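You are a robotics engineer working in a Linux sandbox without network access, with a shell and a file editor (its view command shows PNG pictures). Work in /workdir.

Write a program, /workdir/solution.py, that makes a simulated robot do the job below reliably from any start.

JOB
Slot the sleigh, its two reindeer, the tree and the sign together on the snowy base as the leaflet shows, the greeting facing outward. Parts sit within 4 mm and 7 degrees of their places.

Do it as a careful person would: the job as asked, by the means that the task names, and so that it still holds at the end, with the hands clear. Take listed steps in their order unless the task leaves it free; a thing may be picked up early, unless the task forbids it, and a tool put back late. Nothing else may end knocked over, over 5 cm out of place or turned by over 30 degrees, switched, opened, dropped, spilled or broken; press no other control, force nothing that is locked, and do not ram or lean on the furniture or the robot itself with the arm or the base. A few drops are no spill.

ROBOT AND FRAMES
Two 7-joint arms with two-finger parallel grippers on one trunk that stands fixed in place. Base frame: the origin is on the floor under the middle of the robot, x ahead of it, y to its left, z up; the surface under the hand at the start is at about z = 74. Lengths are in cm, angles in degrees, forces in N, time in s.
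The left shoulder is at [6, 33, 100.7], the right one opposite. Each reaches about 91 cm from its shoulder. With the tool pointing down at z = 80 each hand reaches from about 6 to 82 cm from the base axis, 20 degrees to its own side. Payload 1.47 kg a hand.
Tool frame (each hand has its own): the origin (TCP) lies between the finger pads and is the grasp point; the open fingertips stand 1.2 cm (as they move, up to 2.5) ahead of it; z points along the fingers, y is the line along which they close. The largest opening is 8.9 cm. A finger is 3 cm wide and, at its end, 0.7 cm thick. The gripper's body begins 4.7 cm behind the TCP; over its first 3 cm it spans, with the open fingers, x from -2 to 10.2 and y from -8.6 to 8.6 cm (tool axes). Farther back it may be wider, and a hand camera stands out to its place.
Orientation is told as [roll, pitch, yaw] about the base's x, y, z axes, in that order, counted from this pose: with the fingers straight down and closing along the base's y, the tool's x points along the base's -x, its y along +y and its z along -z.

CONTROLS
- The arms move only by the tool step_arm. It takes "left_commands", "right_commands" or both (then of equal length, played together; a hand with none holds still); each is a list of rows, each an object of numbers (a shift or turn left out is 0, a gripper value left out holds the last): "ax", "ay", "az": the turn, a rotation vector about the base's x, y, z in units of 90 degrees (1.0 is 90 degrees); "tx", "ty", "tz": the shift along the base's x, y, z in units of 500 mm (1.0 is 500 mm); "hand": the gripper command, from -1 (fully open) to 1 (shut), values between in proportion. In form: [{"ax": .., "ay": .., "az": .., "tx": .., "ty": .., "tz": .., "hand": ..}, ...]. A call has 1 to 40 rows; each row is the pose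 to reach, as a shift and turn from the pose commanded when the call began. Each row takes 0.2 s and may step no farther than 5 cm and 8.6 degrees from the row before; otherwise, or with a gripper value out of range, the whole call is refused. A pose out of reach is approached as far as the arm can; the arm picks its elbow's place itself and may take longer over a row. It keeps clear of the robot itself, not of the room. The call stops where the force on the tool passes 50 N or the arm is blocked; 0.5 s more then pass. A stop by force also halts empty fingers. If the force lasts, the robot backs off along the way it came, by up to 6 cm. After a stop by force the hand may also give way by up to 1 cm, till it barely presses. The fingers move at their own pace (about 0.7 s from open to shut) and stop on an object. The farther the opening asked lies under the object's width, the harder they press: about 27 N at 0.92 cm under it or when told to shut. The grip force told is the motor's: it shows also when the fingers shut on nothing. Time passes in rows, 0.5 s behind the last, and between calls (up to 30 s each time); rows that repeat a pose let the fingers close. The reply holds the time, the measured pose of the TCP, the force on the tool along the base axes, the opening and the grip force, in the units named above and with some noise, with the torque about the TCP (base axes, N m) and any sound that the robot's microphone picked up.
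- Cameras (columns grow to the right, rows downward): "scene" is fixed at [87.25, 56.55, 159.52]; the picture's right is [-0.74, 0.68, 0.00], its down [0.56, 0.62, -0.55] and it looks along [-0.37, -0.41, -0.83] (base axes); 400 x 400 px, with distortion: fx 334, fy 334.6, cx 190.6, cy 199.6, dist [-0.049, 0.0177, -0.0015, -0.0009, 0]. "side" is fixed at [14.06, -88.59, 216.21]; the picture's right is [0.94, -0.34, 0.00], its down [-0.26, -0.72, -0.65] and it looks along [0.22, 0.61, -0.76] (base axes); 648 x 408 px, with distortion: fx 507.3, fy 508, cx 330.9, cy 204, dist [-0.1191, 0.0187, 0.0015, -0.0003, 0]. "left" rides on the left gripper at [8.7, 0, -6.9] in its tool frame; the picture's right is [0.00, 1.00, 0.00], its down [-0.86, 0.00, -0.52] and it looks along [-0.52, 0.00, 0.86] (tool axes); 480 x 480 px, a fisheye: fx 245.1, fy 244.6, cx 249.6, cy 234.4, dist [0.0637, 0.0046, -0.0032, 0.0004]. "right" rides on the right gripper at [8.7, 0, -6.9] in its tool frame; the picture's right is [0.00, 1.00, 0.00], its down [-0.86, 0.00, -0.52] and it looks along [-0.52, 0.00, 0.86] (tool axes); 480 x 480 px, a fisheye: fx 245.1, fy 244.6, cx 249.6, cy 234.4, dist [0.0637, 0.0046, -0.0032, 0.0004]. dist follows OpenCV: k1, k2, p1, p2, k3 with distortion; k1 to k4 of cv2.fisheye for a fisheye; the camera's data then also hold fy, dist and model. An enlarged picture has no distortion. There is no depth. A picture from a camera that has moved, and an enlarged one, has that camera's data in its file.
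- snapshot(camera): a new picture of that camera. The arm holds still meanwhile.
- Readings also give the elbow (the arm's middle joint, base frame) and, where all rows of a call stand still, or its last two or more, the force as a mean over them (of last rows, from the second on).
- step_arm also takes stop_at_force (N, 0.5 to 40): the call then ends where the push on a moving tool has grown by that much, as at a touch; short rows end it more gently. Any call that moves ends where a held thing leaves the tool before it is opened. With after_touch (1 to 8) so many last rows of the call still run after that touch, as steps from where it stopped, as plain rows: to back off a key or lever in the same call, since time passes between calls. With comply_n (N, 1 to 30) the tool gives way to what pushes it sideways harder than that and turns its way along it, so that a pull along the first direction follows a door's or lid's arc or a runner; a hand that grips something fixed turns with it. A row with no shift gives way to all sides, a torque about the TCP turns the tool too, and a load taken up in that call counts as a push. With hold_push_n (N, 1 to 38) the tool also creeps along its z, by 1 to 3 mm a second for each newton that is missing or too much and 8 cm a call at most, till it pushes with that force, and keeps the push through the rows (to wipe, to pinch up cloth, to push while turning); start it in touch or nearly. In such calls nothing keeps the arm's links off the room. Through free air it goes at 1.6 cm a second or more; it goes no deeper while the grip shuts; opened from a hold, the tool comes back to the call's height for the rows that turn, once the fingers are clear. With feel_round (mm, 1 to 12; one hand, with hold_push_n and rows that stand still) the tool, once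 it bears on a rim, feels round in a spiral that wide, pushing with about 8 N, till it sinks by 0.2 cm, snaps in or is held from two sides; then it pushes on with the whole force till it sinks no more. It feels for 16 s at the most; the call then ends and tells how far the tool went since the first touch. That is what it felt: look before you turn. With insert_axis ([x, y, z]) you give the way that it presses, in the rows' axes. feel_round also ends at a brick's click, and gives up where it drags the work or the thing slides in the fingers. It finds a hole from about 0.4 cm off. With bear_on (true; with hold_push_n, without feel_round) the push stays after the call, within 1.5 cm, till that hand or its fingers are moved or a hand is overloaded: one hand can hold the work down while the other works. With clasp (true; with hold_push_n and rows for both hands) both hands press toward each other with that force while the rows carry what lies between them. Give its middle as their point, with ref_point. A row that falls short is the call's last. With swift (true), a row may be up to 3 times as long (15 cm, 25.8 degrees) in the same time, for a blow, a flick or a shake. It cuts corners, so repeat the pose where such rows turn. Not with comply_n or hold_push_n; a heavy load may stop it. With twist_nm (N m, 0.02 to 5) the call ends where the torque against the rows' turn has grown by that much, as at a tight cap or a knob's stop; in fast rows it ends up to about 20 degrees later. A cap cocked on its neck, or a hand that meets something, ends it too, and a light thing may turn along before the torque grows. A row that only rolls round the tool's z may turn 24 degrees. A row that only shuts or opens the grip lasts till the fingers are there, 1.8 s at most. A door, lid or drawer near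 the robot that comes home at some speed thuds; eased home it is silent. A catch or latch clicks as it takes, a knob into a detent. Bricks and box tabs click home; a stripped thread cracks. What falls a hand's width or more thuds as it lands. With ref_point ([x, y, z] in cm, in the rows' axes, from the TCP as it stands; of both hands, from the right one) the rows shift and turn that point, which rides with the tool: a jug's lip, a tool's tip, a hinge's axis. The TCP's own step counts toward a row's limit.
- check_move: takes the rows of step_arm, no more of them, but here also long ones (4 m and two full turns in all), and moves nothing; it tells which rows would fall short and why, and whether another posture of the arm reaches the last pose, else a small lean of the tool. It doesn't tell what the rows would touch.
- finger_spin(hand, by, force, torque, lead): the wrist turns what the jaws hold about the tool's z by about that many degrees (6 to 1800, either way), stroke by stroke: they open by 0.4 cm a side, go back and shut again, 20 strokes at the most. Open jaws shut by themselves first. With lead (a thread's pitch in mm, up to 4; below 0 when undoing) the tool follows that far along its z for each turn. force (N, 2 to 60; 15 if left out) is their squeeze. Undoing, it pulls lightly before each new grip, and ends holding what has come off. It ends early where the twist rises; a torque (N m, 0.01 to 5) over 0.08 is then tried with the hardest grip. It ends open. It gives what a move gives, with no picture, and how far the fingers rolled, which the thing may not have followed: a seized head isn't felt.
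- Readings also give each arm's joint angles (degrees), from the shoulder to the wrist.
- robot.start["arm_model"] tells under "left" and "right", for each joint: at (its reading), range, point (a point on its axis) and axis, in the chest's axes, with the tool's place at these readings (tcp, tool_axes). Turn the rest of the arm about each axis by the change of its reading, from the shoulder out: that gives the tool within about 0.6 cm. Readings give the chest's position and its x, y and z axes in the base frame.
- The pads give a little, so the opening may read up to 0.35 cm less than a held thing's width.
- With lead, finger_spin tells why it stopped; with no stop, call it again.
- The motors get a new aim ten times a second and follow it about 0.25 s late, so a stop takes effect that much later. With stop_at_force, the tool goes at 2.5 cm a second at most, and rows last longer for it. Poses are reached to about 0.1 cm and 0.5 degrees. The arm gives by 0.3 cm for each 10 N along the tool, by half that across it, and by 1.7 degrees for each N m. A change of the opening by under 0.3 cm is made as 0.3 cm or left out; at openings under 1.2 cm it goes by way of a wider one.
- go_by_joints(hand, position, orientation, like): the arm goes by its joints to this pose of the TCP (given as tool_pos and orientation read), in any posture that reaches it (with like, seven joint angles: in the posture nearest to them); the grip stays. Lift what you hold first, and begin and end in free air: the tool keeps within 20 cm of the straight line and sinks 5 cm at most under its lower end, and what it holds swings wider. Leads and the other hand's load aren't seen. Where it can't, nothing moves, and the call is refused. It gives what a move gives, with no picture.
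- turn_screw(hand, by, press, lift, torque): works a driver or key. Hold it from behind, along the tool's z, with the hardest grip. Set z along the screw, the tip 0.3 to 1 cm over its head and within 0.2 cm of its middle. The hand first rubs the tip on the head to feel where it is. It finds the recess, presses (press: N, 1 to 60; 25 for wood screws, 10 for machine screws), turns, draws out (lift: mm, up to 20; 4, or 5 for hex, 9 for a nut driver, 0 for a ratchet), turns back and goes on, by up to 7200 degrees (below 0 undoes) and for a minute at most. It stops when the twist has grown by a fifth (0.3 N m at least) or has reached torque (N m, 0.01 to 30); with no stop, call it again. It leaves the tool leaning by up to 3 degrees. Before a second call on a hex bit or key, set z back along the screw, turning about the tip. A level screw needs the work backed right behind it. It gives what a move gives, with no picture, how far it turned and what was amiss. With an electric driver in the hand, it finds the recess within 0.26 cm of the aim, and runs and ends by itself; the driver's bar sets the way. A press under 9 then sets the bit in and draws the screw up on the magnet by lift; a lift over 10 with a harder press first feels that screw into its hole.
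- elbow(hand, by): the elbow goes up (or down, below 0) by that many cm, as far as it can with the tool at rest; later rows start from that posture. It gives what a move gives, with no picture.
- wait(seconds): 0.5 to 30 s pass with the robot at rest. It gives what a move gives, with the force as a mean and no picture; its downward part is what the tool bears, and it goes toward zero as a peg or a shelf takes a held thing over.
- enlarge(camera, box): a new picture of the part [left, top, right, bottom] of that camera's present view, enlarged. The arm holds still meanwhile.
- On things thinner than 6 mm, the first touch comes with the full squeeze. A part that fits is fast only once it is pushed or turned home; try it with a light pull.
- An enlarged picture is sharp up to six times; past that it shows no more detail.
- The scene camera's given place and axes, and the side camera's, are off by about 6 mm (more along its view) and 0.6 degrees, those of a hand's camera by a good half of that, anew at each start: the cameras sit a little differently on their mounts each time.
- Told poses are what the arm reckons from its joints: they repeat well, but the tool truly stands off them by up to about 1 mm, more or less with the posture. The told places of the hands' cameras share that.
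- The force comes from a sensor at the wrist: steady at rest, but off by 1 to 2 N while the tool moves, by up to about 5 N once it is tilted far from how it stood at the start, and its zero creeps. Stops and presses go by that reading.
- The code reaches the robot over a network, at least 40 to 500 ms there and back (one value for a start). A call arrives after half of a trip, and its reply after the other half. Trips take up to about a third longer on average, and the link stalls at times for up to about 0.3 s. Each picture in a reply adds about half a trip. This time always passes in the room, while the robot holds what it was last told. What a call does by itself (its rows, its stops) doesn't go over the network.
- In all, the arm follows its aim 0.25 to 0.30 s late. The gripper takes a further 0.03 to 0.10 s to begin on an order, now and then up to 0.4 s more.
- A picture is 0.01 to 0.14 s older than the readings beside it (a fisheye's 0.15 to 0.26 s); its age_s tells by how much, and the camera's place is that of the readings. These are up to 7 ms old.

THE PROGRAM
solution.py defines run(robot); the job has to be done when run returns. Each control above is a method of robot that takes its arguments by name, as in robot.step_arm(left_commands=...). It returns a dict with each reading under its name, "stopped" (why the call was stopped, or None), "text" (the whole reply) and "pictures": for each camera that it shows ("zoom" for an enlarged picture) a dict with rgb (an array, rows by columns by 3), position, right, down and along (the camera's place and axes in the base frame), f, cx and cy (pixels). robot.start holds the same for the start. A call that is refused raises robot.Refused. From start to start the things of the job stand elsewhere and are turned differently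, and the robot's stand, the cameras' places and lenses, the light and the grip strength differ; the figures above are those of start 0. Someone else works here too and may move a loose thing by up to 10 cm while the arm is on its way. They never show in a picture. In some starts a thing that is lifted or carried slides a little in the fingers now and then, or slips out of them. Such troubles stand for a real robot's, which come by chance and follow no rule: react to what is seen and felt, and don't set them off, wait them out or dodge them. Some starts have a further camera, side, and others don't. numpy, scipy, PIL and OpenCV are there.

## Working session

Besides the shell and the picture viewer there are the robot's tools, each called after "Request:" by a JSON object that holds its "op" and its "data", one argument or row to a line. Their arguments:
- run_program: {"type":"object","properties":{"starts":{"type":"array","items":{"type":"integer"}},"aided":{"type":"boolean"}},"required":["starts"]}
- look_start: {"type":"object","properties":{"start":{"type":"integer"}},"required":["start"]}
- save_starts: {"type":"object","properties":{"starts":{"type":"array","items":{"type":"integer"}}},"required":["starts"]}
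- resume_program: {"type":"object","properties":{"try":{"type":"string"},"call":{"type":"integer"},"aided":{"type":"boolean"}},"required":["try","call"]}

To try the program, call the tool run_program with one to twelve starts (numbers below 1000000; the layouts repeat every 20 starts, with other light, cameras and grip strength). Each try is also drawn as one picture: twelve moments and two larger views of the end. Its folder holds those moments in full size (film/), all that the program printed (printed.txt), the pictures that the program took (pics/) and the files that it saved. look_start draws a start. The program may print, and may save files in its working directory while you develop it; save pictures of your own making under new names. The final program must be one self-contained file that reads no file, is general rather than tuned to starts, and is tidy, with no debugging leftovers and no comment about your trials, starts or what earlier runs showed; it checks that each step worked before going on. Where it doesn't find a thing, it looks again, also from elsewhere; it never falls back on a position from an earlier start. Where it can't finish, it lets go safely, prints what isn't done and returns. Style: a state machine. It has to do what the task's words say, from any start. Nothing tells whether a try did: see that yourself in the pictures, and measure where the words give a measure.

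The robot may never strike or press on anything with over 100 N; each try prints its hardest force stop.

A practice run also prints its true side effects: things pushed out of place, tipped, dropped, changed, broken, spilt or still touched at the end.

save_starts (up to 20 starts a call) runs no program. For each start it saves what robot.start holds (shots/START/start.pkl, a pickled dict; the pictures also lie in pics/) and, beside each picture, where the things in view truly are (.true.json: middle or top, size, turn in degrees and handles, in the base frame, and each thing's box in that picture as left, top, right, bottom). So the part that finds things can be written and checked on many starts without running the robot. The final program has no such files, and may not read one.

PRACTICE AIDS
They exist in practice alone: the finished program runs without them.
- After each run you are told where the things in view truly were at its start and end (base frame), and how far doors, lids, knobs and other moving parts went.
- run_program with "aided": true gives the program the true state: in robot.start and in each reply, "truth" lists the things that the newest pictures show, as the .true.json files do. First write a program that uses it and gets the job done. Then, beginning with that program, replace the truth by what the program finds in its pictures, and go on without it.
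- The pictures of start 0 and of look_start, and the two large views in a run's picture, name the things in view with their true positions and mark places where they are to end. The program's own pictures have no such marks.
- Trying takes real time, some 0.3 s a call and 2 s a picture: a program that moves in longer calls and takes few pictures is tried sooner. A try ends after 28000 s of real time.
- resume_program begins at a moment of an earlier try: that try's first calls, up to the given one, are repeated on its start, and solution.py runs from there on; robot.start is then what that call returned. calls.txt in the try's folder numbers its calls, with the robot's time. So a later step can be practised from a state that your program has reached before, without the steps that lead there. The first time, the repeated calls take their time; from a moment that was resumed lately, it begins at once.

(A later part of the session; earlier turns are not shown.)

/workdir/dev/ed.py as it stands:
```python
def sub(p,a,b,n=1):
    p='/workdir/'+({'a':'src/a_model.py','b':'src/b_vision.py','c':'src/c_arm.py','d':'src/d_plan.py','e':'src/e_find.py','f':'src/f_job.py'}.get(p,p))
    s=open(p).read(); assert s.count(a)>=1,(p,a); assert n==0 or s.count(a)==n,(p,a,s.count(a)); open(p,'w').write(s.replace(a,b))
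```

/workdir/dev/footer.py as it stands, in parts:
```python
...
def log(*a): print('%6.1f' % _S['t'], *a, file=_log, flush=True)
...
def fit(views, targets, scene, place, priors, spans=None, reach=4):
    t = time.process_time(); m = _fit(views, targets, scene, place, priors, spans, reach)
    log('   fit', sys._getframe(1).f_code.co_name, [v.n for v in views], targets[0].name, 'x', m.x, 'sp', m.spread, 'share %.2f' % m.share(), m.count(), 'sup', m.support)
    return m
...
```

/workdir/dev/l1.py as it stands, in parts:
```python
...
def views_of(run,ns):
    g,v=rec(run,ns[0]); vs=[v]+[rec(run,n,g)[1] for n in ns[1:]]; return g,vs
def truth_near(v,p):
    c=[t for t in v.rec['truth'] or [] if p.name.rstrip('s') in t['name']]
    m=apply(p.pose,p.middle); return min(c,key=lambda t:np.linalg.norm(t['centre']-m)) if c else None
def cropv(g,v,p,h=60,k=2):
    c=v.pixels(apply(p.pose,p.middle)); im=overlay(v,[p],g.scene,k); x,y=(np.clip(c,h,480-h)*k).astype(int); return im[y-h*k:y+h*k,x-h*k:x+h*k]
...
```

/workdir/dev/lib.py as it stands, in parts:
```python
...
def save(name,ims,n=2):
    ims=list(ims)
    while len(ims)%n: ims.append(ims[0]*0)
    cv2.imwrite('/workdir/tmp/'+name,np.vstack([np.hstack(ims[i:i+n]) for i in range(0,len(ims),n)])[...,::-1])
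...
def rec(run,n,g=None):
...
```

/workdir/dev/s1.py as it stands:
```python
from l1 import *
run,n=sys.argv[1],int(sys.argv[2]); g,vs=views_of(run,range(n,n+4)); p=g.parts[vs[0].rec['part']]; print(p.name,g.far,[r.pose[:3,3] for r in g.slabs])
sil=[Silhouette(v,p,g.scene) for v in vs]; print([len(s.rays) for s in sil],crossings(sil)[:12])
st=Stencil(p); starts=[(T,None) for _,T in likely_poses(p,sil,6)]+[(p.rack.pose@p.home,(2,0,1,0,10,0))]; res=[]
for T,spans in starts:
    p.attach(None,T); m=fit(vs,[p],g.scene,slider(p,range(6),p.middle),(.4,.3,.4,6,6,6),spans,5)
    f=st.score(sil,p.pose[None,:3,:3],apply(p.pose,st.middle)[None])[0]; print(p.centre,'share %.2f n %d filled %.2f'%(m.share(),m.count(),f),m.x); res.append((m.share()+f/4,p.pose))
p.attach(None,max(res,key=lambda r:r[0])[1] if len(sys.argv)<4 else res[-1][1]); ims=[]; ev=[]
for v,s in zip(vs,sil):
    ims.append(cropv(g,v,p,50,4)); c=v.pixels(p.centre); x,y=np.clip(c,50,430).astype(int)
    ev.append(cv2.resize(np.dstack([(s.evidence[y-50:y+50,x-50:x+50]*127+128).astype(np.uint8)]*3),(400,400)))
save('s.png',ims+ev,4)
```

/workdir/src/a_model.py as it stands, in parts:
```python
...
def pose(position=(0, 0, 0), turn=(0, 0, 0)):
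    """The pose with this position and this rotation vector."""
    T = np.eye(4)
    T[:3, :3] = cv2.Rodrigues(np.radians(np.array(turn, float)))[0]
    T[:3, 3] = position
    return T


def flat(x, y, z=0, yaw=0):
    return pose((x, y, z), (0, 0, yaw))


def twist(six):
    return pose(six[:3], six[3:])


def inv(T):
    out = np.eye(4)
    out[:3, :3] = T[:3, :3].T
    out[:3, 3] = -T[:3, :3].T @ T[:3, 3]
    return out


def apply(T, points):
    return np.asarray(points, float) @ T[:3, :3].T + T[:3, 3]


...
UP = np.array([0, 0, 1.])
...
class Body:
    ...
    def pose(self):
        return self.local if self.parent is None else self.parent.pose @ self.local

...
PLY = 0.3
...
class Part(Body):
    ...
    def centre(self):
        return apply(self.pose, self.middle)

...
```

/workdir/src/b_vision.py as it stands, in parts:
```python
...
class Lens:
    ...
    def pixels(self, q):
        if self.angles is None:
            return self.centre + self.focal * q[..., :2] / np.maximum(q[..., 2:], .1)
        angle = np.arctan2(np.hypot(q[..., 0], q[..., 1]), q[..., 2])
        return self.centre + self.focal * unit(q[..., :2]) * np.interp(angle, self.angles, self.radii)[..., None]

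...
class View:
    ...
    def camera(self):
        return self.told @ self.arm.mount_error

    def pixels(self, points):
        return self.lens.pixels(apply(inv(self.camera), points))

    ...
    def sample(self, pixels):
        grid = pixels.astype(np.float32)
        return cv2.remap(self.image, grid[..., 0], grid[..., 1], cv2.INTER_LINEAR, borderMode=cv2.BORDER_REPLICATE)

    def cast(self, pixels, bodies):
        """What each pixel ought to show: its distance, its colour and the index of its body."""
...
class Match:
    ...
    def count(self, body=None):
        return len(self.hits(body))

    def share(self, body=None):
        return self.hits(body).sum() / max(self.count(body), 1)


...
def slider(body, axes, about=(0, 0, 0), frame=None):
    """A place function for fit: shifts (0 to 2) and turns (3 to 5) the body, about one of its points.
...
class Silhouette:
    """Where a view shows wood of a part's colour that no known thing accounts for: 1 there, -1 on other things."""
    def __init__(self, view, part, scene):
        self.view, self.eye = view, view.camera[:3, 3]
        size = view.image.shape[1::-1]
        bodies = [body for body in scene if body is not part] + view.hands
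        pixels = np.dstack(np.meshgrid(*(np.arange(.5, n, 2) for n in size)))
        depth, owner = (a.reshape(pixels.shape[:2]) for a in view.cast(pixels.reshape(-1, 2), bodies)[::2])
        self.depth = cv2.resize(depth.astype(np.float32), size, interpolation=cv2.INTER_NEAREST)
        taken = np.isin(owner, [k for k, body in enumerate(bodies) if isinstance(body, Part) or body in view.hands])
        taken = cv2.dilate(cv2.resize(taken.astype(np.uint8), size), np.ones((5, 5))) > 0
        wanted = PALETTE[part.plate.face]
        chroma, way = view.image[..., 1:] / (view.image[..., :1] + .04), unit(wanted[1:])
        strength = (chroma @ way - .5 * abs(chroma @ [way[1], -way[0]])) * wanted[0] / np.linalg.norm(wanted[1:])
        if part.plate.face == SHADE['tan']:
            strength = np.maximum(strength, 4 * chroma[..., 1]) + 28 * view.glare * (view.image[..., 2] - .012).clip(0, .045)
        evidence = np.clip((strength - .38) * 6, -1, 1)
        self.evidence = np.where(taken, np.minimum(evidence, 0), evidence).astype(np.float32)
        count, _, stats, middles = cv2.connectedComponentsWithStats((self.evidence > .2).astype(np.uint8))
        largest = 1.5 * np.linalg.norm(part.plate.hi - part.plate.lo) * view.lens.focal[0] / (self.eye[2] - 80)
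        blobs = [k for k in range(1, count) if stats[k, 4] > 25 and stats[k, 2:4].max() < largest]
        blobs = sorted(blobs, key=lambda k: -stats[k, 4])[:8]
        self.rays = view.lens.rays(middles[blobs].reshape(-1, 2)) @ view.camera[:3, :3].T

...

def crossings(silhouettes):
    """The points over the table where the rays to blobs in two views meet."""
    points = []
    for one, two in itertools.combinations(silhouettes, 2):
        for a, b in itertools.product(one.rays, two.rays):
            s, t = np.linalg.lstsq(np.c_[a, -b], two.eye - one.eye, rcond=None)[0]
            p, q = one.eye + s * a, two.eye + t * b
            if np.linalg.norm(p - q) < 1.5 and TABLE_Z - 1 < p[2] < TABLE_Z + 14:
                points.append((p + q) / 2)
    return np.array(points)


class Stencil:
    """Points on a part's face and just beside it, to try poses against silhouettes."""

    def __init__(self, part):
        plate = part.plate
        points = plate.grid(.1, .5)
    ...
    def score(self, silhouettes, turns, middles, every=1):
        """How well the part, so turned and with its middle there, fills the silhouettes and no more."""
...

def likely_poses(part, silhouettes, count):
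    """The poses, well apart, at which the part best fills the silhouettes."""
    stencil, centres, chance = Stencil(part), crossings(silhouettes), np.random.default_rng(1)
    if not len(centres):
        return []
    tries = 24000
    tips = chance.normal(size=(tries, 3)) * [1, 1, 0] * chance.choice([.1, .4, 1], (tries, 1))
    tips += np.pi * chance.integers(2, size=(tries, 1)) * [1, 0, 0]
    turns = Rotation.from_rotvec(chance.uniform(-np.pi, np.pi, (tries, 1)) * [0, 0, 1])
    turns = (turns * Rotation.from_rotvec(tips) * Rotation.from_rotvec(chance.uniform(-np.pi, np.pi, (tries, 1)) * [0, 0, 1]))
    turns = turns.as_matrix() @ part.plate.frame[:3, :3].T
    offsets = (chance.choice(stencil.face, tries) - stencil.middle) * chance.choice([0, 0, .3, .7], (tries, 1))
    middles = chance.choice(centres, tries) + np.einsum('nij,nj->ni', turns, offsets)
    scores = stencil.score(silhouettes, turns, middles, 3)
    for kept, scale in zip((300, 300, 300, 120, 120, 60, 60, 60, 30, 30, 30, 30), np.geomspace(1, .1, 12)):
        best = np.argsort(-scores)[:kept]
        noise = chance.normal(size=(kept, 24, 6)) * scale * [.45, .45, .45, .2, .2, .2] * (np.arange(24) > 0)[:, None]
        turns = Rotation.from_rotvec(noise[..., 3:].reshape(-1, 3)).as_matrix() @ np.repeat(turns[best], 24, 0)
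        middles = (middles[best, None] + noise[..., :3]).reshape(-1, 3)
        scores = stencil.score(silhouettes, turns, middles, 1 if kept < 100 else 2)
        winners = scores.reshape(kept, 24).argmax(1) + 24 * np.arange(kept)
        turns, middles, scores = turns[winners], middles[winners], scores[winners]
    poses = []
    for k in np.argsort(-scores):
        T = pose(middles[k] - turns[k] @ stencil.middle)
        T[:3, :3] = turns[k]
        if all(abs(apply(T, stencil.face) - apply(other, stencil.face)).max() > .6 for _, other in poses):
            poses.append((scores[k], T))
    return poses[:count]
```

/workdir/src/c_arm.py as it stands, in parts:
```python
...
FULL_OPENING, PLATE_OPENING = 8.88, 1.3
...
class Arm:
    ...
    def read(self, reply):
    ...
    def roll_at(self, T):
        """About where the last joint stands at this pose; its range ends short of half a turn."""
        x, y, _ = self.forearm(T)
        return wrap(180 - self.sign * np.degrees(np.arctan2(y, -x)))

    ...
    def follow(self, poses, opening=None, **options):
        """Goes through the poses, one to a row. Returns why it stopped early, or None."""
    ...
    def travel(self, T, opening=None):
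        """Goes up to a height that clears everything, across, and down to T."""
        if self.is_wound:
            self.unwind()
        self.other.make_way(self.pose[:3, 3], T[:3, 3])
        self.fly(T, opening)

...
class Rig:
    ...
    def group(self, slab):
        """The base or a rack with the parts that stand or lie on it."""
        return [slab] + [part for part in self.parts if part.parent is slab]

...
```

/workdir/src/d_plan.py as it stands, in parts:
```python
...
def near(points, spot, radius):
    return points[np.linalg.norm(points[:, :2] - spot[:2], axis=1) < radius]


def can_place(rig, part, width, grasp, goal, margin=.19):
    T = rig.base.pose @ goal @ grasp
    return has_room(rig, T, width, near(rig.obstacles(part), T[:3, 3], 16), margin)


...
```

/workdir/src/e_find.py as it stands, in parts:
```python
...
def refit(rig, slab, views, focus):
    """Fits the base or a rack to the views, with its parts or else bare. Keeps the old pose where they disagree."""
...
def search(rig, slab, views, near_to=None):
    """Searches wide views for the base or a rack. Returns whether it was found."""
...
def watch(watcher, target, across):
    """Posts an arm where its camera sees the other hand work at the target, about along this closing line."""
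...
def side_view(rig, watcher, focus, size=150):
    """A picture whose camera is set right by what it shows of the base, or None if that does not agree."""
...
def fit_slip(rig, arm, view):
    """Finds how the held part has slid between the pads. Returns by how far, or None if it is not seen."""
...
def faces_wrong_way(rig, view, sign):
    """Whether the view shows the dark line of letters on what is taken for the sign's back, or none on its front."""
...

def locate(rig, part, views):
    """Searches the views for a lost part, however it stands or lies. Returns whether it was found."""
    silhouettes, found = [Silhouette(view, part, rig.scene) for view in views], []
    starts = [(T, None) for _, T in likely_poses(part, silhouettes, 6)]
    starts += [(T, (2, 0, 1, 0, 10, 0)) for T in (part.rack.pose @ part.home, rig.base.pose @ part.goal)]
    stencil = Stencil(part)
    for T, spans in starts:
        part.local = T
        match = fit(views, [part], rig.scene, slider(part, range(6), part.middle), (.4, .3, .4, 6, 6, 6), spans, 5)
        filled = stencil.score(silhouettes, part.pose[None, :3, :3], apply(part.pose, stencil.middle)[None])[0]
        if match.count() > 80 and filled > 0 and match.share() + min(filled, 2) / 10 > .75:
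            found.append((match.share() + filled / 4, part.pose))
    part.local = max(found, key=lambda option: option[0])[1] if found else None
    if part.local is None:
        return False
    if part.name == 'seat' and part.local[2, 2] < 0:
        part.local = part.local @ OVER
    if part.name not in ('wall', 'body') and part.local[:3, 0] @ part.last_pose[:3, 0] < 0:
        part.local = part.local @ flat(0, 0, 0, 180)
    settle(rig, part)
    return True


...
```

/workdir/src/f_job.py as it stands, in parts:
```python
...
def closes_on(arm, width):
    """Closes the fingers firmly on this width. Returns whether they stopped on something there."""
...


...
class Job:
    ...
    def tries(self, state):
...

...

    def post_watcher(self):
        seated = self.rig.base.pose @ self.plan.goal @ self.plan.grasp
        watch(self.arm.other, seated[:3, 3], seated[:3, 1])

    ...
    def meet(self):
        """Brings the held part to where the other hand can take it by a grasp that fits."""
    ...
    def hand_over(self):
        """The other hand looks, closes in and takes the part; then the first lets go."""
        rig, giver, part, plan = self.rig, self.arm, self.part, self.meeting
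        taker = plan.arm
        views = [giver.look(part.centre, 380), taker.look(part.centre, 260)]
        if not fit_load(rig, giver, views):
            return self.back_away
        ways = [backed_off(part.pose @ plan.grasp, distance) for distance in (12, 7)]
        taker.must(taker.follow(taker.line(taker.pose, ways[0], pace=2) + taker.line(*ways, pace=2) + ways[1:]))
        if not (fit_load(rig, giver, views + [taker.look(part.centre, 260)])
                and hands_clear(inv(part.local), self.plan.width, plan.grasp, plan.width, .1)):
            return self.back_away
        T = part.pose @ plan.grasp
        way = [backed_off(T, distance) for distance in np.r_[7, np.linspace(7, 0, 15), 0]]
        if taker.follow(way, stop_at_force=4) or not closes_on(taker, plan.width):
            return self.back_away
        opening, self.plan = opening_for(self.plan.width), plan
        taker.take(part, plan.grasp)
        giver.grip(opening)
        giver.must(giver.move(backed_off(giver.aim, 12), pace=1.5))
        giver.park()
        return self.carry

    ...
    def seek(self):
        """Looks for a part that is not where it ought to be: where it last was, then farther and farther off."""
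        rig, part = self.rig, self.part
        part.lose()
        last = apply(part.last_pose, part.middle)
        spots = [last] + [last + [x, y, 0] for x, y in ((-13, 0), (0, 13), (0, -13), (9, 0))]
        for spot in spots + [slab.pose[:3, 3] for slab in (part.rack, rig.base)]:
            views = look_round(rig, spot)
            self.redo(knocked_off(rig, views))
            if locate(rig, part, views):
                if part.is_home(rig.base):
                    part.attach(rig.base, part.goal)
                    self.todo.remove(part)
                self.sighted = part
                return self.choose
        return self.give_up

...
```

```bash
cd /workdir/dev; export PYTHONDONTWRITEBYTECODE=1; for r in 024_start41 024_start52 024_start53 024_start49; do echo == $r; grep -n "FLIP" ../runs/$r/log.txt; awk '/sign/ && /CARRY|AIM|CHECK|SEEK|MEET/{print; f=1; next} /^ *[0-9.]+ [A-Z_]+ /{f=0} f && /fit (side_view|locate)/{print substr($0,1,60)}' ../runs/$r/log.txt | cut -c1-70 | head -30; done
```

```text
== 024_start41
32:  15.5 FLIP True
1460.0 CARRY ('sign', 18) #581
1465.2    fit side_view [204] base x [ 0.13 -0.    0.    0.0
1465.2 CARRY ('sign', 18) #584
1475.1    fit side_view [206] base x [ 0.12 -0.    0.02  0.0
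1475.1 AIM ('sign', 18) #588
1479.3    fit side_view [208] base x [ 0.15 -0.01  0.02 -0.0
1489.3 CHECK ('sign', 18) #595
1489.3    fit side_view [211] base x [ 0.16 -0.01  0.08  0.0
== 024_start52
32:  11.9 FLIP True
2970.6 CARRY ('sign', 18) #1167
2975.4    fit side_view [380] base x [-0.    0.   -0.07  0.1
2975.4 AIM ('sign', 18) #1170
2979.1    fit side_view [382] base x [-0.03  0.01 -0.09  0.1
2988.8 CHECK ('sign', 18) #1177
2988.8    fit side_view [385] base x [-0.04 -0.05 -0.12  0.1
== 024_start53
32:  14.8 FLIP True
1692.4 CARRY ('sign', 18) #717
1697.7 SEEK ('sign', 18) #720
1721.2    fit locate [238, 239, 240, 241] sign x [ -0.04  -0
1721.2    fit locate [238, 239, 240, 241] sign x [-0.16 -0.0
1721.2    fit locate [238, 239, 240, 241] sign x [-0.26  0.5
1721.2    fit locate [238, 239, 240, 241] sign x [  0.08   0
1721.2    fit locate [238, 239, 240, 241] sign x [ 0.05  0.5
1721.2    fit locate [238, 239, 240, 241] sign x [-0.06 -0.4
1721.2    fit locate [238, 239, 240, 241] sign x [ 0.49  0.1
1721.2    fit locate [238, 239, 240, 241] sign x [ 1.72  0.2
1753.0 SEEK ('sign', 18) #736
1768.6    fit locate [242, 243, 244, 245] sign x [ 0.09  0.1
1768.6    fit locate [242, 243, 244, 245] sign x [-0.12 -0.1
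1768.6    fit locate [242, 243, 244, 245] sign x [ -0.01  -0
1768.6    fit locate [242, 243, 244, 245] sign x [ 0.31  0.0
1768.6    fit locate [242, 243, 244, 245] sign x [ 0.07  0.2
1790.5 CARRY ('sign', 18) #751
1790.5 MEET ('sign', 18) #751
1804.7 SEEK ('sign', 18) #757
1818.8    fit locate [247, 248, 249, 250] sign x [ 0.01 -0.1
1818.8    fit locate [247, 248, 249, 250] sign x [-0.03  0.0
1818.8    fit locate [247, 248, 249, 250] sign x [-0.02  0.0
1818.8    fit locate [247, 248, 249, 250] sign x [-0.27  0.1
1840.0 CARRY ('sign', 18) #772
1840.0 MEET ('sign', 18) #772
1868.0 CARRY ('sign', 18) #785
1878.3    fit side_view [256] base x [ 0.14  0.04 -0.08  0.1
1878.3 AIM ('sign', 18) #790
1881.5    fit side_view [258] base x [ 0.1  -0.02 -0.05  0.0
1890.0 CHECK ('sign', 18) #797
== 024_start49
32:  15.0 FLIP False
2587.7 CARRY ('sign', 18) #996
2591.0 SEEK ('sign', 18) #999
2615.8    fit locate [312, 313, 314, 315] sign x [0. 0. 0. 0
2615.8    fit locate [312, 313, 314, 315] sign x [-0.21  0.1
2615.8    fit locate [312, 313, 314, 315] sign x [0. 0. 0. 0
2615.8    fit locate [312, 313, 314, 315] sign x [0. 0. 0. 0
2615.8    fit locate [312, 313, 314, 315] sign x [0. 0. 0. 0
2615.8    fit locate [312, 313, 314, 315] sign x [0. 0. 0. 0
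2615.8    fit locate [312, 313, 314, 315] sign x [-0.79  0.0
2615.8    fit locate [312, 313, 314, 315] sign x [0. 0. 0. 0
2631.2 CARRY ('sign', 18) #1015
2639.3    fit side_view [317] base x [ 0.12 -0.   -0.02  0.1
2639.3 AIM ('sign', 18) #1019
2643.1    fit side_view [319] base x [ 0.09  0.01  0.    0.0
2657.8 CHECK ('sign', 18) #1029
2657.8    fit side_view [323] base x [ 0.17  0.02  0.06  0.1
```

```bash
cd /workdir/dev; export PYTHONDONTWRITEBYTECODE=1; cat > g1.py <<'E'
from lib import *
ims=[]
for run,n in (('024_start41',204),('024_start41',206),('024_start52',380),('024_start53',256),('024_start49',317),('024_start41',211),('024_start52',385),('024_start49',323)):
    g,v=rec(run,n); im=v.rgb.copy(); cv2.putText(im,'%s %d'%(run[-2:],n),(5,18),0,.6,(255,0,255),2); ims.append(im)
save('s.png',ims,4)
E
python g1.py
```

```text
(no output)
```

View /workdir/tmp/s.png

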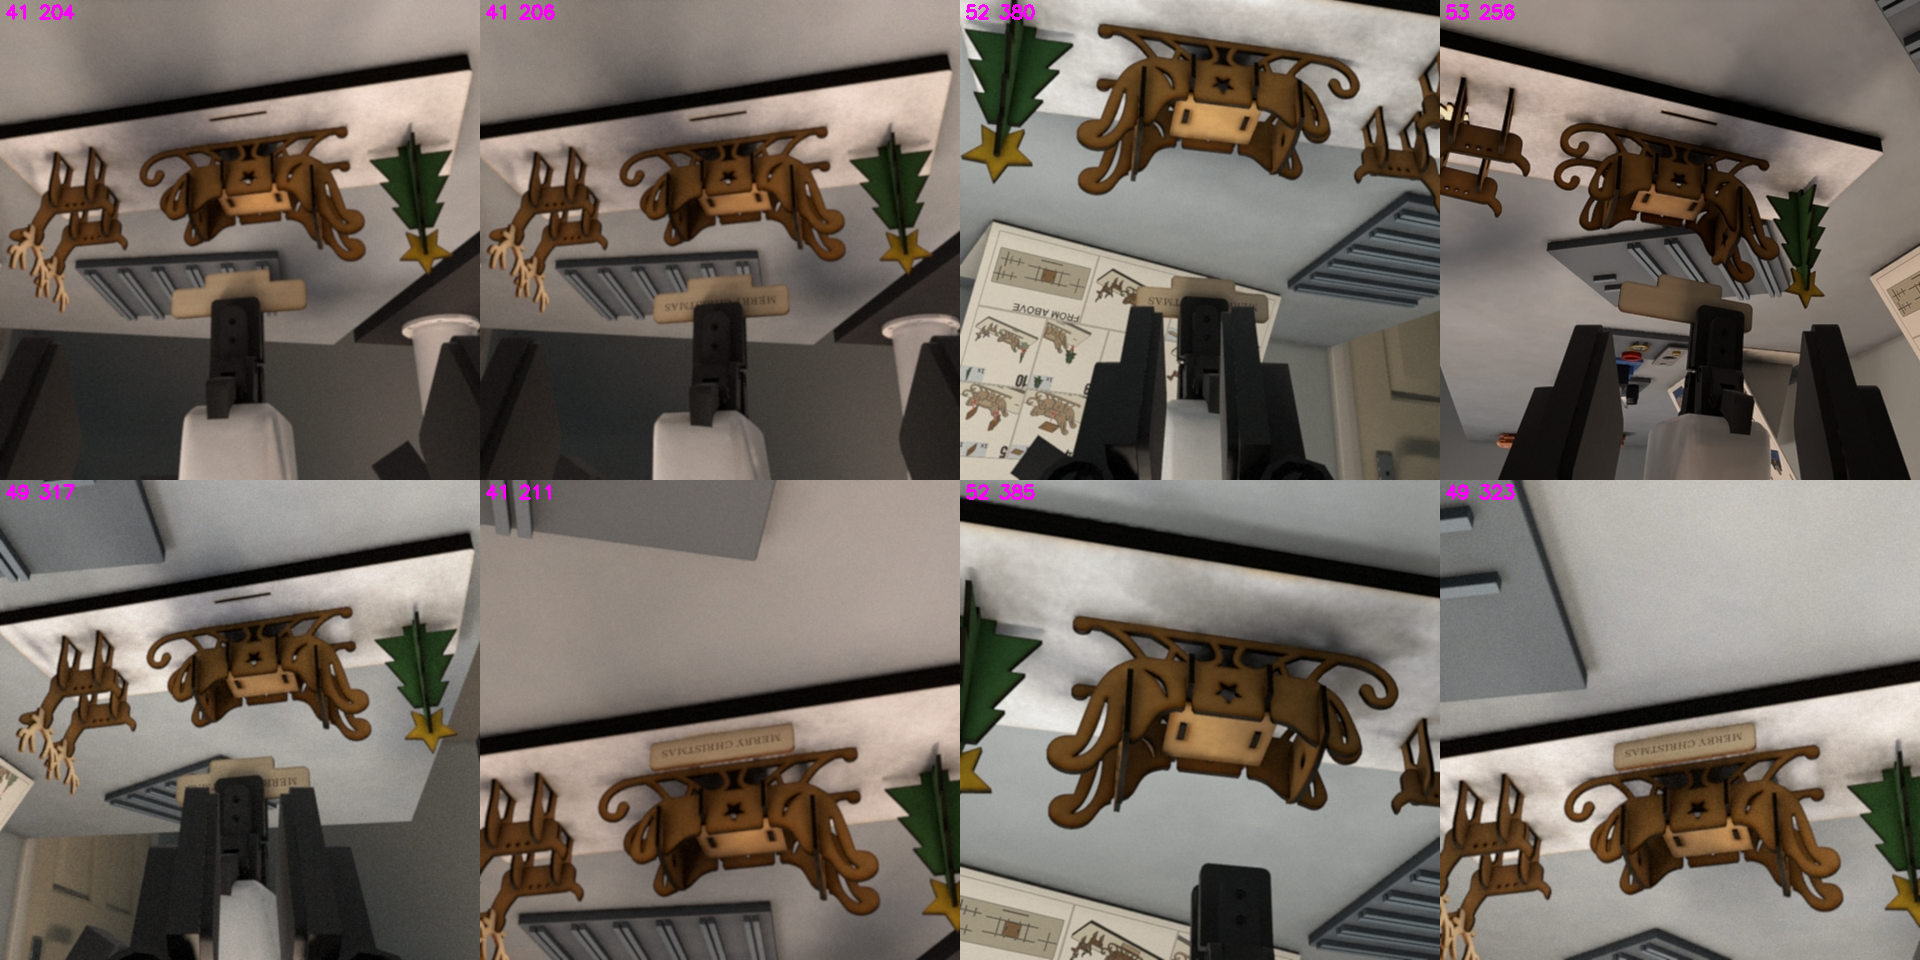

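```bash
cd /workdir/dev; export PYTHONDONTWRITEBYTECODE=1; cat > g2.py <<'E'
from lib import *
import re
rows=[]; ims=[]
for d in sorted(glob.glob('/workdir/runs/0[12]*')):
    if not os.path.exists(d+'/log.txt'): continue
    L=open(d+'/log.txt').read().split('\n'); run=os.path.basename(d); on=False; ns=[]
    for l in L:
        m=re.match(r'\s*[\d.]+ ([A-Z_]+) \(\'(\w+)',l)
        if m and m.group(1) not in('TRUE',): on=m.group(2)=='sign' and m.group(1) in('CARRY','AIM')
        m=re.search(r'fit side_view \[(\d+)\]',l)
        if on and m: ns.append(int(m.group(1)))
    for n in ns:
        try: g,v=rec(run,n)
        except Exception as e: continue
        s=g.parts[18]
        if not isinstance(s.parent,Arm): continue
        told=v.told
        def place(x): v.told=told@twist(x)
        fit([v],g.group(g.base),g.scene,place,(.1,.1,.1,.4,.4,.3),(0,0,0,.8,.8,0))
        m=fit([v],[s],g.scene,slider(s,(0,2,4),s.middle,s.parent.pose),(1,1,8),(.8,1.2,8))
        side=np.sign(apply(inv(s.pose),v.camera[:3,3])[1])
        xs=np.linspace(-3.7,3.7,75); zs=np.arange(1.1,2.75,.1)
        P=np.array([[(x,side*PLY/2,z) for x in xs] for z in zs]); px=v.pixels(apply(s.pose,P)); B=g.scene+v.hands
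        own=(v.cast(px.reshape(-1,2),B)[2]==B.index(s)).reshape(len(zs),-1)
        clear=cv2.erode(own.all(0)[None].astype(np.uint8),np.ones((1,5)))[0]>0
        light=v.sample(px)[...,0]
        prof=light[:,clear].mean(1) if clear.any() else np.ones(len(zs))
        print(run,n,'side',side,'clear',clear.sum(),'sh %.2f'%m.share(),(100*prof/prof[[1,-2]].mean()).round().astype(int))
E
timeout 550 python g2.py 2>&1 | cut -c1-140
```

```text
016_start0 165 side -1.0 clear 6 sh 0.99 [112 112 109 107 106  99  86  84  80  81  82  92  96  94  91  88  84]
016_start0 167 side -1.0 clear 38 sh 0.63 [ 99 102 102 102 102  96  87  87  87  87  90 100 104 103 100  98  93]
016_start27 163 side -1.0 clear 5 sh 0.99 [118 117 114 111 108 100  87  84  80  78  78  85  88  86  85  83  79]
016_start27 165 side -1.0 clear 37 sh 0.49 [ 99 102 102 102 102  96  88  88  88  89  92 101 104 102 101  98  94]
017_start10 169 side 1.0 clear 3 sh 0.73 [ 95 101 104 104 103 102 101 100 101 100 100 101 101 101 101  99  98]
017_start10 171 side 1.0 clear 0 sh 0.95 [100 100 100 100 100 100 100 100 100 100 100 100 100 100 100 100 100]
017_start20 162 side -1.0 clear 0 sh 0.91 [100 100 100 100 100 100 100 100 100 100 100 100 100 100 100 100 100]
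017_start20 164 side -1.0 clear 37 sh 0.63 [101 104 104 103 102  96  87  86  86  86  89  98 101 100  98  96  91]
017_start32 194 side 1.0 clear 38 sh 0.77 [104 106 105 104 104 103 102 102 102 101 101 101 100  99  97  94  89]
017_start32 196 side 1.0 clear 0 sh 0.61 [100 100 100 100 100 100 100 100 100 100 100 100 100 100 100 100 100]
018_start1 254 side -1.0 clear 26 sh 1.00 [103 105 105 104 102  97  88  86  86  85  87  95  99  98  97  95  90]
018_start1 256 side -1.0 clear 37 sh 0.51 [ 99 102 102 102 101  97  90  89  89  90  93 100 103 103 101  98  93]
018_start5 179 side 1.0 clear 36 sh 0.85 [103 104 103 102 102 101 101 101 100 100 100 100 100  99  98  96  91]
018_start5 181 side 1.0 clear 0 sh 0.62 [100 100 100 100 100 100 100 100 100 100 100 100 100 100 100 100 100]
018_start6 207 side 1.0 clear 3 sh 0.87 [107 108 106 106 105 103 102 102 100  99  98  98  97  96  94  92  90]
018_start6 209 side 1.0 clear 0 sh 0.97 [100 100 100 100 100 100 100 100 100 100 100 100 100 100 100 100 100]
020_start34 198 side 1.0 clear 2 sh 0.95 [126 123 120 118 117 116 115 113 108  99  91  87  83  81  79  77  73]
020_start34 200 side 1.0 clear 0 sh 0.80 [100 100 100 100 100 100 100 100 100 100 100 100 100 100 100 100 100]
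020_start35 179 side -1.0 clear 38 sh 0.99 [102 104 103 103 102  99  86  85  84  85  85  95 101 100  98  96  92]
020_start35 181 side -1.0 clear 38 sh 0.45 [102 103 103 102 102  94  84  86  86  87  89 100 102 101  99  97  92]
020_start36 166 side -1.0 clear 7 sh 0.98 [111 110 107 106 105  99  90  90  90  88  89 100 101  98  94  90  84]
020_start36 168 side -1.0 clear 38 sh 0.54 [102 104 104 103 103  97  88  87  87  87  90  99 102 101  99  96  91]
020_start37 169 side -1.0 clear 6 sh 0.97 [118 116 113 111 109 101  85  83  80  80  80  92  93  91  87  84  80]
020_start37 171 side -1.0 clear 38 sh 0.59 [100 102 102 102 102  96  85  85  84  85  88  98 102 101 100  98  93]
021_start38 184 side 1.0 clear 0 sh 0.68 [100 100 100 100 100 100 100 100 100 100 100 100 100 100 100 100 100]
021_start38 186 side 1.0 clear 0 sh 0.98 [100 100 100 100 100 100 100 100 100 100 100 100 100 100 100 100 100]
021_start39 193 side -1.0 clear 39 sh 0.98 [105 105 104 103 103  96  85  86  85  85  87  99 101  99  97  95  90]
021_start39 195 side -1.0 clear 39 sh 0.52 [101 103 103 103 103  96  85  85  84  85  87  99 102 101  99  97  93]
022_start41 203 side -1.0 clear 8 sh 0.96 [113 113 111 109 105  98  87  81  79  79  81  87  91  90  89  87  84]
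022_start41 205 side -1.0 clear 38 sh 0.51 [101 104 104 103 102  96  89  87  87  88  91  98 101 101  99  96  91]
022_start44 213 side 1.0 clear 7 sh 0.81 [147 148 146 144 142 141 138 136 134 132 130 128 121  80  54  52  50]
022_start44 215 side 1.0 clear 0 sh 0.96 [100 100 100 100 100 100 100 100 100 100 100 100 100 100 100 100 100]
022_start47 221 side -1.0 clear 13 sh 0.97 [106 107 105 104 103  96  86  84  82  83  84  94  98  97  95  93  89]
022_start47 223 side -1.0 clear 37 sh 0.50 [102 103 103 102 102  96  88  87  87  87  90  98 102 100  99  97  92]
024_start41 204 side -1.0 clear 38 sh 0.97 [103 105 105 104 104 104 103 102 102 102 102 102 101  99  97  95  90]
024_start41 206 side -1.0 clear 38 sh 0.99 [105 107 106 105 103  98  90  88  87  88  91  97 100  99  96  93  88]
024_start41 208 side -1.0 clear 38 sh 0.50 [102 104 104 103 101  96  89  88  88  89  93 100 102 101  99  96  90]
024_start49 317 side -1.0 clear 4 sh 1.00 [116 114 112 109 105  96  85  83  82  80  81  88  93  91  89  86  80]
024_start49 319 side -1.0 clear 37 sh 0.66 [100 102 103 103 102  97  90  88  88  88  91  99 103 102 101  98  93]
024_start52 380 side 1.0 clear 5 sh 0.82 [115 114 112 109 106 101  92  91  89  84  83  91  95  93  90  86  80]
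024_start52 382 side 1.0 clear 0 sh 0.48 [100 100 100 100 100 100 100 100 100 100 100 100 100 100 100 100 100]
024_start53 256 side -1.0 clear 40 sh 0.83 [103 103 102 102 101 100 100 100 100 101 101 101 101 100  99  97  92]
024_start53 258 side -1.0 clear 41 sh 0.72 [ 98 100 100 101 101 100 100 101 101 102 102 102 102 102 101 100  96]
```

```bash
cd /workdir/dev; export PYTHONDONTWRITEBYTECODE=1; cat ed.py; python - <<'E'
from ed import sub
sub('e', """    if np.linalg.norm(shift) > 3 or np.linalg.norm(turn) > 5:
        watcher.travel(T)
""", """    if np.linalg.norm(shift) > 3 or np.linalg.norm(turn) > 5 or watcher.width < FULL_OPENING - 1:
        watcher.travel(T, FULL_OPENING)
""")
sub('e', '''def faces_wrong_way(rig, view, sign):
    """Whether the view shows the dark line of letters on what is taken for the sign's back, or none on its front."""
    side = np.sign(apply(inv(sign.pose), view.camera[:3, 3])[1])
    points = np.array([[(x, side * PLY / 2, z) for x in np.linspace(-3.5, 3.5, 57)] for z in (1.15, 1.7, 1.9, 2.5)])
    pixels, bodies = view.pixels(apply(sign.pose, points)), rig.scene + view.hands
    clear = (view.cast(pixels.reshape(-1, 2), bodies)[2] == bodies.index(sign)).reshape(4, -1).all(0)
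    if clear.sum() < 8:
        return False
    light = view.sample(pixels)[:, clear, 0].mean(1)
    return (light[1:3].mean() < .92 * light[[0, 3]].mean()) != (side < 0)
''','''def faces_right_way(rig, view, sign):
    """Whether the dark line of letters is on what is taken for the sign's front; None if the view does not tell."""
    side = np.sign(apply(inv(sign.pose), view.camera[:3, 3])[1])
    points = np.array([[(x, side * PLY / 2, z) for x in np.linspace(-3.6, 3.6, 73)] for z in (1.4, 1.8, 2, 2.4)])
    pixels, bodies = view.pixels(apply(sign.pose, points)), rig.scene + view.hands
    clear = (view.cast(pixels.reshape(-1, 2), bodies)[2] == bodies.index(sign)).reshape(4, -1).all(0)
    clear = cv2.erode(clear[None].astype(np.uint8), np.ones((1, 5)))[0] > 0
    if clear.sum() < 10:
        return None
    light = view.sample(pixels)[..., 0][:, clear]
    darkening = 1 - light[1:3].mean() / light[[0, 3]].mean()
    return None if .04 < darkening < .07 or darkening < -.04 else (darkening > .05) == (side < 0)
''')
sub('f', '''        view = side_view(rig, arm.other, part.centre - 4 * UP, 190)
        if view is not None and fit_slip(rig, arm, view) is not None:
            if part.name == 'sign' and self.tries(self.carry) < 4 and faces_wrong_way(rig, view, part):
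                part.local = part.local @ flat(0, 0, 0, 180)
                return self.carry
        if not can_place(rig, part, self.plan.width, inv(part.local), self.plan.goal, 0):
            self.plan = self.plan._replace(goal=None)
            return self.meet
        return self.aim
''','''        view = side_view(rig, arm.other, part.centre - 4 * UP, 190)
        if view is not None:
            fit_slip(rig, arm, view)
        if not can_place(rig, part, self.plan.width, inv(part.local), self.plan.goal, 0):
            self.plan = self.plan._replace(goal=None)
            return self.meet
        return self.read if part.name == 'sign' else self.aim

    def read(self):
        """Looks whether the greeting on the held sign faces outward, and has it turned round if not."""
        rig, arm, sign = self.rig, self.arm, self.part
        for swing in (0, 35, -35):
            watch(arm.other, sign.centre, flat(0, 0, 0, swing)[:3, :3] @ arm.pose[:3, 1])
            view = side_view(rig, arm.other, sign.centre - 3 * UP)
            seen = view is not None and fit_slip(rig, arm, view) is not None
            right_way = faces_right_way(rig, view, sign) if seen else None
            if right_way is None:
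                continue
            if right_way:
                self.post_watcher()
                return self.aim
            sign.local = sign.local @ flat(0, 0, 0, 180)
            if abs(arm.roll_at(self.seated)) > 155:
                self.plan = self.plan._replace(goal=None)
            return self.carry
        return self.put_down if self.tries(self.read) < 2 else self.aim
''')
E
python s1.py 024_start52 260 home
```

```text
def sub(p,a,b,n=1):
    p='/workdir/'+({'a':'src/a_model.py','b':'src/b_vision.py','c':'src/c_arm.py','d':'src/d_plan.py','e':'src/e_find.py','f':'src/f_job.py'}.get(p,p))
    s=open(p).read(); assert s.count(a)>=1,(p,a); assert n==0 or s.count(a)==n,(p,a,s.count(a)); open(p,'w').write(s.replace(a,b))
antlers 69.88864065195337 [array([41.103, 11.211, 75.539]), array([59.546, 47.499, 75.29 ]), array([ 62.076, -19.111,  75.297])]
[8, 8, 8, 8] [[ 61.806 -35.843  76.7  ]
 [ 57.686 -34.85   78.627]
 [ 72.86  -13.72   77.356]
 [ 61.881 -35.831  76.903]
 [ 56.449 -36.16   76.745]
 [ 72.989 -10.402  87.101]
 [ 72.893 -13.86   77.063]
 [ 61.793 -35.973  76.685]
 [ 56.794 -36.832  75.87 ]
 [ 75.299  -1.165  83.201]
 [ 75.555  -1.799  84.251]
 [ 77.362   0.366  75.869]]
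[ 56.013 -36.533  76.945] share 0.37 n 407 filled 0.70 [ 0.002 -0.03  -0.234  8.368 -2.566  0.597]
[ 55.592 -36.798  76.571] share 0.35 n 524 filled 0.63 [ 0.137 -0.358 -0.105  3.126  6.577  0.831]
[ 55.178 -37.041  76.451] share 0.28 n 505 filled 0.74 [ 0.013 -0.21   0.05   0.17  -0.112 -0.601]
[ 54.842 -37.427  76.212] share 0.32 n 458 filled 0.36 [-0.031  0.004  0.247 -8.825 -0.72   1.955]
[ 56.223 -36.182  77.251] share 0.34 n 377 filled 0.71 [-0.005  0.135 -0.314  4.402 -4.99   1.718]
[ 54.732 -37.355  75.88 ] share 0.34 n 482 filled 0.40 [  0.087   0.028   0.177 -13.172   0.758   1.468]
[ 73.179 -13.878  77.105] share 0.50 n 819 filled -0.20 [ 0.276 -0.142 -0.435 12.059  0.198 -0.25 ]
```

```bash
cd /workdir/dev; export PYTHONDONTWRITEBYTECODE=1; python - <<'E'
from ed import sub
sub('f', '''        for swing in (0, 35, -35):
            watch(arm.other, sign.centre, flat(0, 0, 0, swing)[:3, :3] @ arm.pose[:3, 1])
            view = side_view(rig, arm.other, sign.centre - 3 * UP)
            seen = view is not None and fit_slip(rig, arm, view) is not None
            right_way = faces_right_way(rig, view, sign) if seen else None
            if right_way is None:
                continue
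            if right_way:
                self.post_watcher()
                return self.aim
            sign.local = sign.local @ flat(0, 0, 0, 180)
            if abs(arm.roll_at(self.seated)) > 155:
                self.plan = self.plan._replace(goal=None)
            return self.carry
        return self.put_down if self.tries(self.read) < 2 else self.aim
''','''        for swing in (0, 35, -35):
            self.post_watcher(swing)
            view = side_view(rig, arm.other, sign.centre - 3 * UP)
            facing = greeting_side(rig, view, sign) if view is not None and fit_slip(rig, arm, view) is not None else 0
            if facing:
                break
        if facing >= 0:
            self.post_watcher()
            return self.aim
        sign.local = sign.local @ flat(0, 0, 0, 180)
        if abs(arm.roll_at(self.seated)) > 155:
            self.plan = self.plan._replace(goal=None)
        return self.carry
''')
sub('f','''    def post_watcher(self):
        seated = self.rig.base.pose @ self.plan.goal @ self.plan.grasp
''','''    def post_watcher(self, swing=0):
        seated = self.rig.base.pose @ self.plan.goal @ self.plan.grasp @ flat(0, 0, 0, swing)
''')
sub('e','''def faces_right_way(rig, view, sign):
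    """Whether the dark line of letters is on what is taken for the sign's front; None if the view does not tell."""''',
'''def greeting_side(rig, view, sign):
    """1 if the dark line of letters is on what is taken for the sign's front, -1 if on its back, 0 if the view does not tell."""''')
sub('e','''    if clear.sum() < 10:
        return None
''','''    if clear.sum() < 10:
        return 0
''')
sub('e','''    return None if .04 < darkening < .07 or darkening < -.04 else (darkening > .05) == (side < 0)
''','''    return -side if darkening > .07 else side if abs(darkening) < .04 else 0
''')
# hand-over
sub('f','''        if taker.follow(way, stop_at_force=4) or not closes_on(taker, plan.width):
            return self.back_away
''','''        if taker.follow(way, stop_at_force=4):
            return self.back_away
        giver.held = None
        if not closes_on(taker, plan.width):
            giver.held = part
            return self.back_away
''')
sub('b','''        blobs = sorted(blobs, key=lambda k: -stats[k, 4])[:8]''','''        blobs = sorted(blobs, key=lambda k: -stats[k, 4])[:16]''')
sub('b','''def crossings(silhouettes):
    """The points over the table where the rays to blobs in two views meet."""
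''','''def crossings(silhouettes, spot, radius):
    """Groups of points over the table where the rays to blobs in two views meet; dense ones near the spot come first."""
''')
sub('b','''                points.append((p + q) / 2)
    return np.array(points)
''','''                points.append((p + q) / 2)
    points = np.array(points)
    while len(points):
        gaps = np.linalg.norm(points[:, None] - points, axis=2)
        merits = np.minimum((gaps < 1.5).sum(1), 6) - np.linalg.norm(points - spot, axis=1) / 6
        group = gaps[merits.argmax()] < radius
        yield points[group]
        points = points[~group]
''')
sub('b','''def likely_poses(part, silhouettes, count):
    """The poses, well apart, at which the part best fills the silhouettes."""
    stencil, centres, chance = Stencil(part), crossings(silhouettes), np.random.default_rng(1)
    if not len(centres):
        return []
    tries = 24000
''','''def likely_poses(part, silhouettes, centres, count):
    """The poses, well apart and about these centres, at which the part best fills the silhouettes."""
    stencil, chance, tries = Stencil(part), np.random.default_rng(1), 16000
''')
sub('b','''        if all(abs(apply(T, stencil.face) - apply(other, stencil.face)).max() > .6 for _, other in poses):
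            poses.append((scores[k], T))
''','''        if scores[k] > 0 and all(abs(apply(T, stencil.face) - apply(other, stencil.face)).max() > .6 for other in poses):
            poses.append(T)
''')
sub('e','''def locate(rig, part, views):
    """Searches the views for a lost part, however it stands or lies. Returns whether it was found."""
    silhouettes, found = [Silhouette(view, part, rig.scene) for view in views], []
    starts = [(T, None) for _, T in likely_poses(part, silhouettes, 6)]
    starts += [(T, (2, 0, 1, 0, 10, 0)) for T in (part.rack.pose @ part.home, rig.base.pose @ part.goal)]
    stencil = Stencil(part)
    for T, spans in starts:
        part.local = T
        match = fit(views, [part], rig.scene, slider(part, range(6), part.middle), (.4, .3, .4, 6, 6, 6), spans, 5)
        filled = stencil.score(silhouettes, part.pose[None, :3, :3], apply(part.pose, stencil.middle)[None])[0]
        if match.count() > 80 and filled > 0 and match.share() + min(filled, 2) / 10 > .75:
            found.append((match.share() + filled / 4, part.pose))
    part.local = max(found, key=lambda option: option[0])[1] if found else None
    if part.local is None:
        return False
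''','''def guesses(rig, part, silhouettes, spot):
    """Batches of poses at which a lost part may be, each with the spans to search through."""
    yield [(T, (2, 0, 1, 0, 10, 0)) for T in (part.rack.pose @ part.home, rig.base.pose @ part.goal)]
    for centres in itertools.islice(crossings(silhouettes, spot, 2 + np.ptp(part.rim, axis=0).max() / 4), 7):
        yield [(T, None) for T in likely_poses(part, silhouettes, centres, 5)]


def locate(rig, part, views, spot):
    """Searches the views of a spot for a lost part, however it stands or lies. Returns whether it was found."""
    silhouettes, stencil, found = [Silhouette(view, part, rig.scene) for view in views], Stencil(part), [(0, None)]
    for number, batch in enumerate(guesses(rig, part, silhouettes, spot)):
        for T, spans in batch:
            part.local = T
            match = fit(views, [part], rig.scene, slider(part, range(6), part.middle), (.4, .3, .4, 6, 6, 6), spans, 5)
            filled = stencil.score(silhouettes, part.pose[None, :3, :3], apply(part.pose, stencil.middle)[None])[0]
            if match.count() > 80 and filled > 0 and match.share() + min(filled, 2) / 10 > .75:
                found.append((match.share() + filled / 4, part.pose))
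        worth, part.local = max(found, key=lambda option: option[0])
        if number and worth > 1.15:
            break
    if part.local is None:
        return False
''')
sub('f','if locate(rig, part, views):','if locate(rig, part, views, spot):')
E
cat > loc.py <<'E'
# re-run locate on all recorded seeks:  python loc.py pattern k n
from l1 import *
import re
cases=[]
for d in sorted(glob.glob('/workdir/runs/'+sys.argv[1])):
    if not os.path.exists(d+'/log.txt'): continue
    L=open(d+'/log.txt').read().split('\n'); last=None
    for l in L:
        m=re.search(r'fit locate \[(\d+),',l)
        if m and (not cases or cases[-1][:2]!=[os.path.basename(d),int(m.group(1))]): cases.append([os.path.basename(d),int(m.group(1)),None])
        m=re.search(r'   found \[(.*?)\]',l)
        if m and cases: cases[-1][2]=np.array(m.group(1).split(),float)
k,n=map(int,sys.argv[2:4])
for run,v0,old in cases[k::n]:
    g,vs=views_of(run,range(v0,v0+4)); p=g.parts[vs[0].rec['part']]
    A=sum(np.eye(3)-np.outer(v.camera[:3,2],v.camera[:3,2]) for v in vs); b=sum((np.eye(3)-np.outer(v.camera[:3,2],v.camera[:3,2]))@v.camera[:3,3] for v in vs); spot=np.linalg.solve(A,b)
    p.last_pose=np.eye(4); p.parent=p.local=None
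    for s in g.slabs:
        if len(near(apply(s.pose,s.rim),spot,9)): refit(g,s,vs,spot)
    t=time.process_time(); ok=locate(g,p,vs,spot); t=time.process_time()-t
    d=None if not ok or old is None else np.linalg.norm(p.centre-old)
    print(run,v0,p.name,'old',old is not None,'new',ok,'d %.2f'%d if d is not None else '',p.centre.round(1) if ok and (d is None or d>.3) else '','%.0fs'%t,flush=True)
E
export OMP_NUM_THREADS=1; (python loc.py '02[24]*' 0 2 > ../tmp/loc0.txt 2>&1 &) ; timeout 570 python loc.py '02[24]*' 1 2 > ../tmp/loc1.txt 2>&1; cat ../tmp/loc0.txt ../tmp/loc1.txt | wc -l; cat ../tmp/loc0.txt ../tmp/loc1.txt | grep -v "old True new True d 0.[012]"
```

```text
136
022_start42 45 wall old False new False   1s
022_start47 149 antlers old False new True  [ 69.2 -19.6  77.1] 21s
024_start49 28 wall old False new False   3s
024_start49 238 antlers old False new True  [63.9  5.4 84.1] 6s
024_start49 246 antlers old False new True  [63.9  5.4 84. ] 20s
024_start49 254 antlers old False new False   21s
024_start52 213 antlers old False new True  [ 66.8 -14.6  77.2] 20s
024_start52 233 antlers old False new True  [35.2  7.9 74. ] 13s
024_start52 241 antlers old False new False   21s
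024_start52 249 antlers old False new False   19s
024_start52 260 antlers old False new True  [ 72.9 -13.5  78. ] 18s
024_start52 268 antlers old False new True  [ 72.9 -13.6  78. ] 20s
024_start52 276 antlers old False new True  [ 72.9 -13.5  78. ] 14s
024_start52 284 antlers old False new False   19s
024_start52 334 star old False new False   0s
024_start52 342 star old False new False   0s
024_start52 350 star old False new False   0s
022_start42 41 wall old False new True  [65.8 40.8 79.4] 5s
022_start42 250 sign old True new True d 0.35 [58.  50.9 75.8] 3s
022_start44 155 antlers old False new False   21s
022_start47 153 antlers old True new True d 30.88 [61.  10.1 73.7] 21s
024_start49 24 wall old False new False   7s
024_start49 172 leg old False new False   16s
024_start49 234 antlers old False new True  [63.9  5.4 84. ] 20s
024_start49 242 antlers old False new True  [63.9  5.4 84.1] 22s
024_start49 250 antlers old False new True  [63.9  5.5 84.1] 20s
024_start52 229 antlers old False new False   21s
024_start52 237 antlers old False new False   3s
024_start52 245 antlers old False new False   14s
024_start52 253 antlers old False new False   21s
024_start52 264 antlers old False new True  [ 72.8 -13.5  78.1] 19s
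024_start52 272 antlers old False new True  [ 72.8 -13.5  78. ] 16s
024_start52 280 antlers old False new True  [ 72.8 -13.5  78.1] 19s
024_start52 338 star old False new False   0s
024_start52 346 star old False new False   9s
024_start53 65 backrest old False new True  [61.1 15.7 84.9] 15s
```

```bash
cd /workdir/dev; export PYTHONDONTWRITEBYTECODE=1 OMP_NUM_THREADS=1; cat > loc2.py <<'E'
from l1 import *
ims=[]
for a in sys.argv[1:]:
    run,v0=a.split(':'); v0=int(v0)
    g,vs=views_of(run,range(v0,v0+4)); p=g.parts[vs[0].rec['part']]
    A=sum(np.eye(3)-np.outer(v.camera[:3,2],v.camera[:3,2]) for v in vs); b=sum((np.eye(3)-np.outer(v.camera[:3,2],v.camera[:3,2]))@v.camera[:3,3] for v in vs); spot=np.linalg.solve(A,b)
    p.last_pose=np.eye(4); p.parent=p.local=None
    for s in g.slabs:
        if len(near(apply(s.pose,s.rim),spot,9)): refit(g,s,vs,spot)
    sil=[Silhouette(v,p,g.scene) for v in vs]; st=Stencil(p)
    if not locate(g,p,vs,spot): print(a,'none'); continue
    m=fit(vs,[p],g.scene,slider(p,range(6),p.middle),(.01,)*6); f=st.score(sil,p.pose[None,:3,:3],apply(p.pose,st.middle)[None])[0]
    t=truth_near(vs[-1],p) if any(p.name.rstrip('s') in t['name'] for t in vs[-1].rec['truth'] or []) else None
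    print(a,p.name,p.centre,'share %.2f n %d filled %.2f'%(m.share(),m.count(),f),'true',t and t['centre'])
    ims+=[cropv(g,v,p,50,3) for v in vs[::2]]
save('s.png',ims,6)
E
python loc2.py 024_start49:238 022_start47:153 024_start52:233 024_start53:65 022_start42:41 024_start52:213 022_start47:149 024_start52:260
```

```text
024_start49:238 antlers [63.925  5.434 84.107] share 0.97 n 959 filled 0.96 true [62.4, -0.9, 84.3]
022_start47:153 antlers [61.044 10.083 73.723] share 0.83 n 318 filled 0.01 true [69.2, -19.6, 77.1]
024_start52:233 antlers [35.183  7.932 73.974] share 0.79 n 163 filled -0.02 true [34.0, -51.5, 98.7]
024_start53:65 backrest [61.085 15.659 84.938] share 0.92 n 894 filled 0.24 true [61.1, 15.7, 85.0]
022_start42:41 wall [65.803 40.793 79.397] share 0.95 n 4172 filled 1.34 true [65.8, 40.8, 79.5]
024_start52:213 antlers [ 66.81  -14.562  77.224] share 0.94 n 655 filled 0.19 true [66.8, -14.5, 77.4]
022_start47:149 antlers [ 69.204 -19.566  77.083] share 0.93 n 502 filled 0.17 true [69.2, -19.6, 77.1]
024_start52:260 antlers [ 72.862 -13.504  77.993] share 0.95 n 891 filled 0.33 true [32.2, -33.9, 74.1]
```

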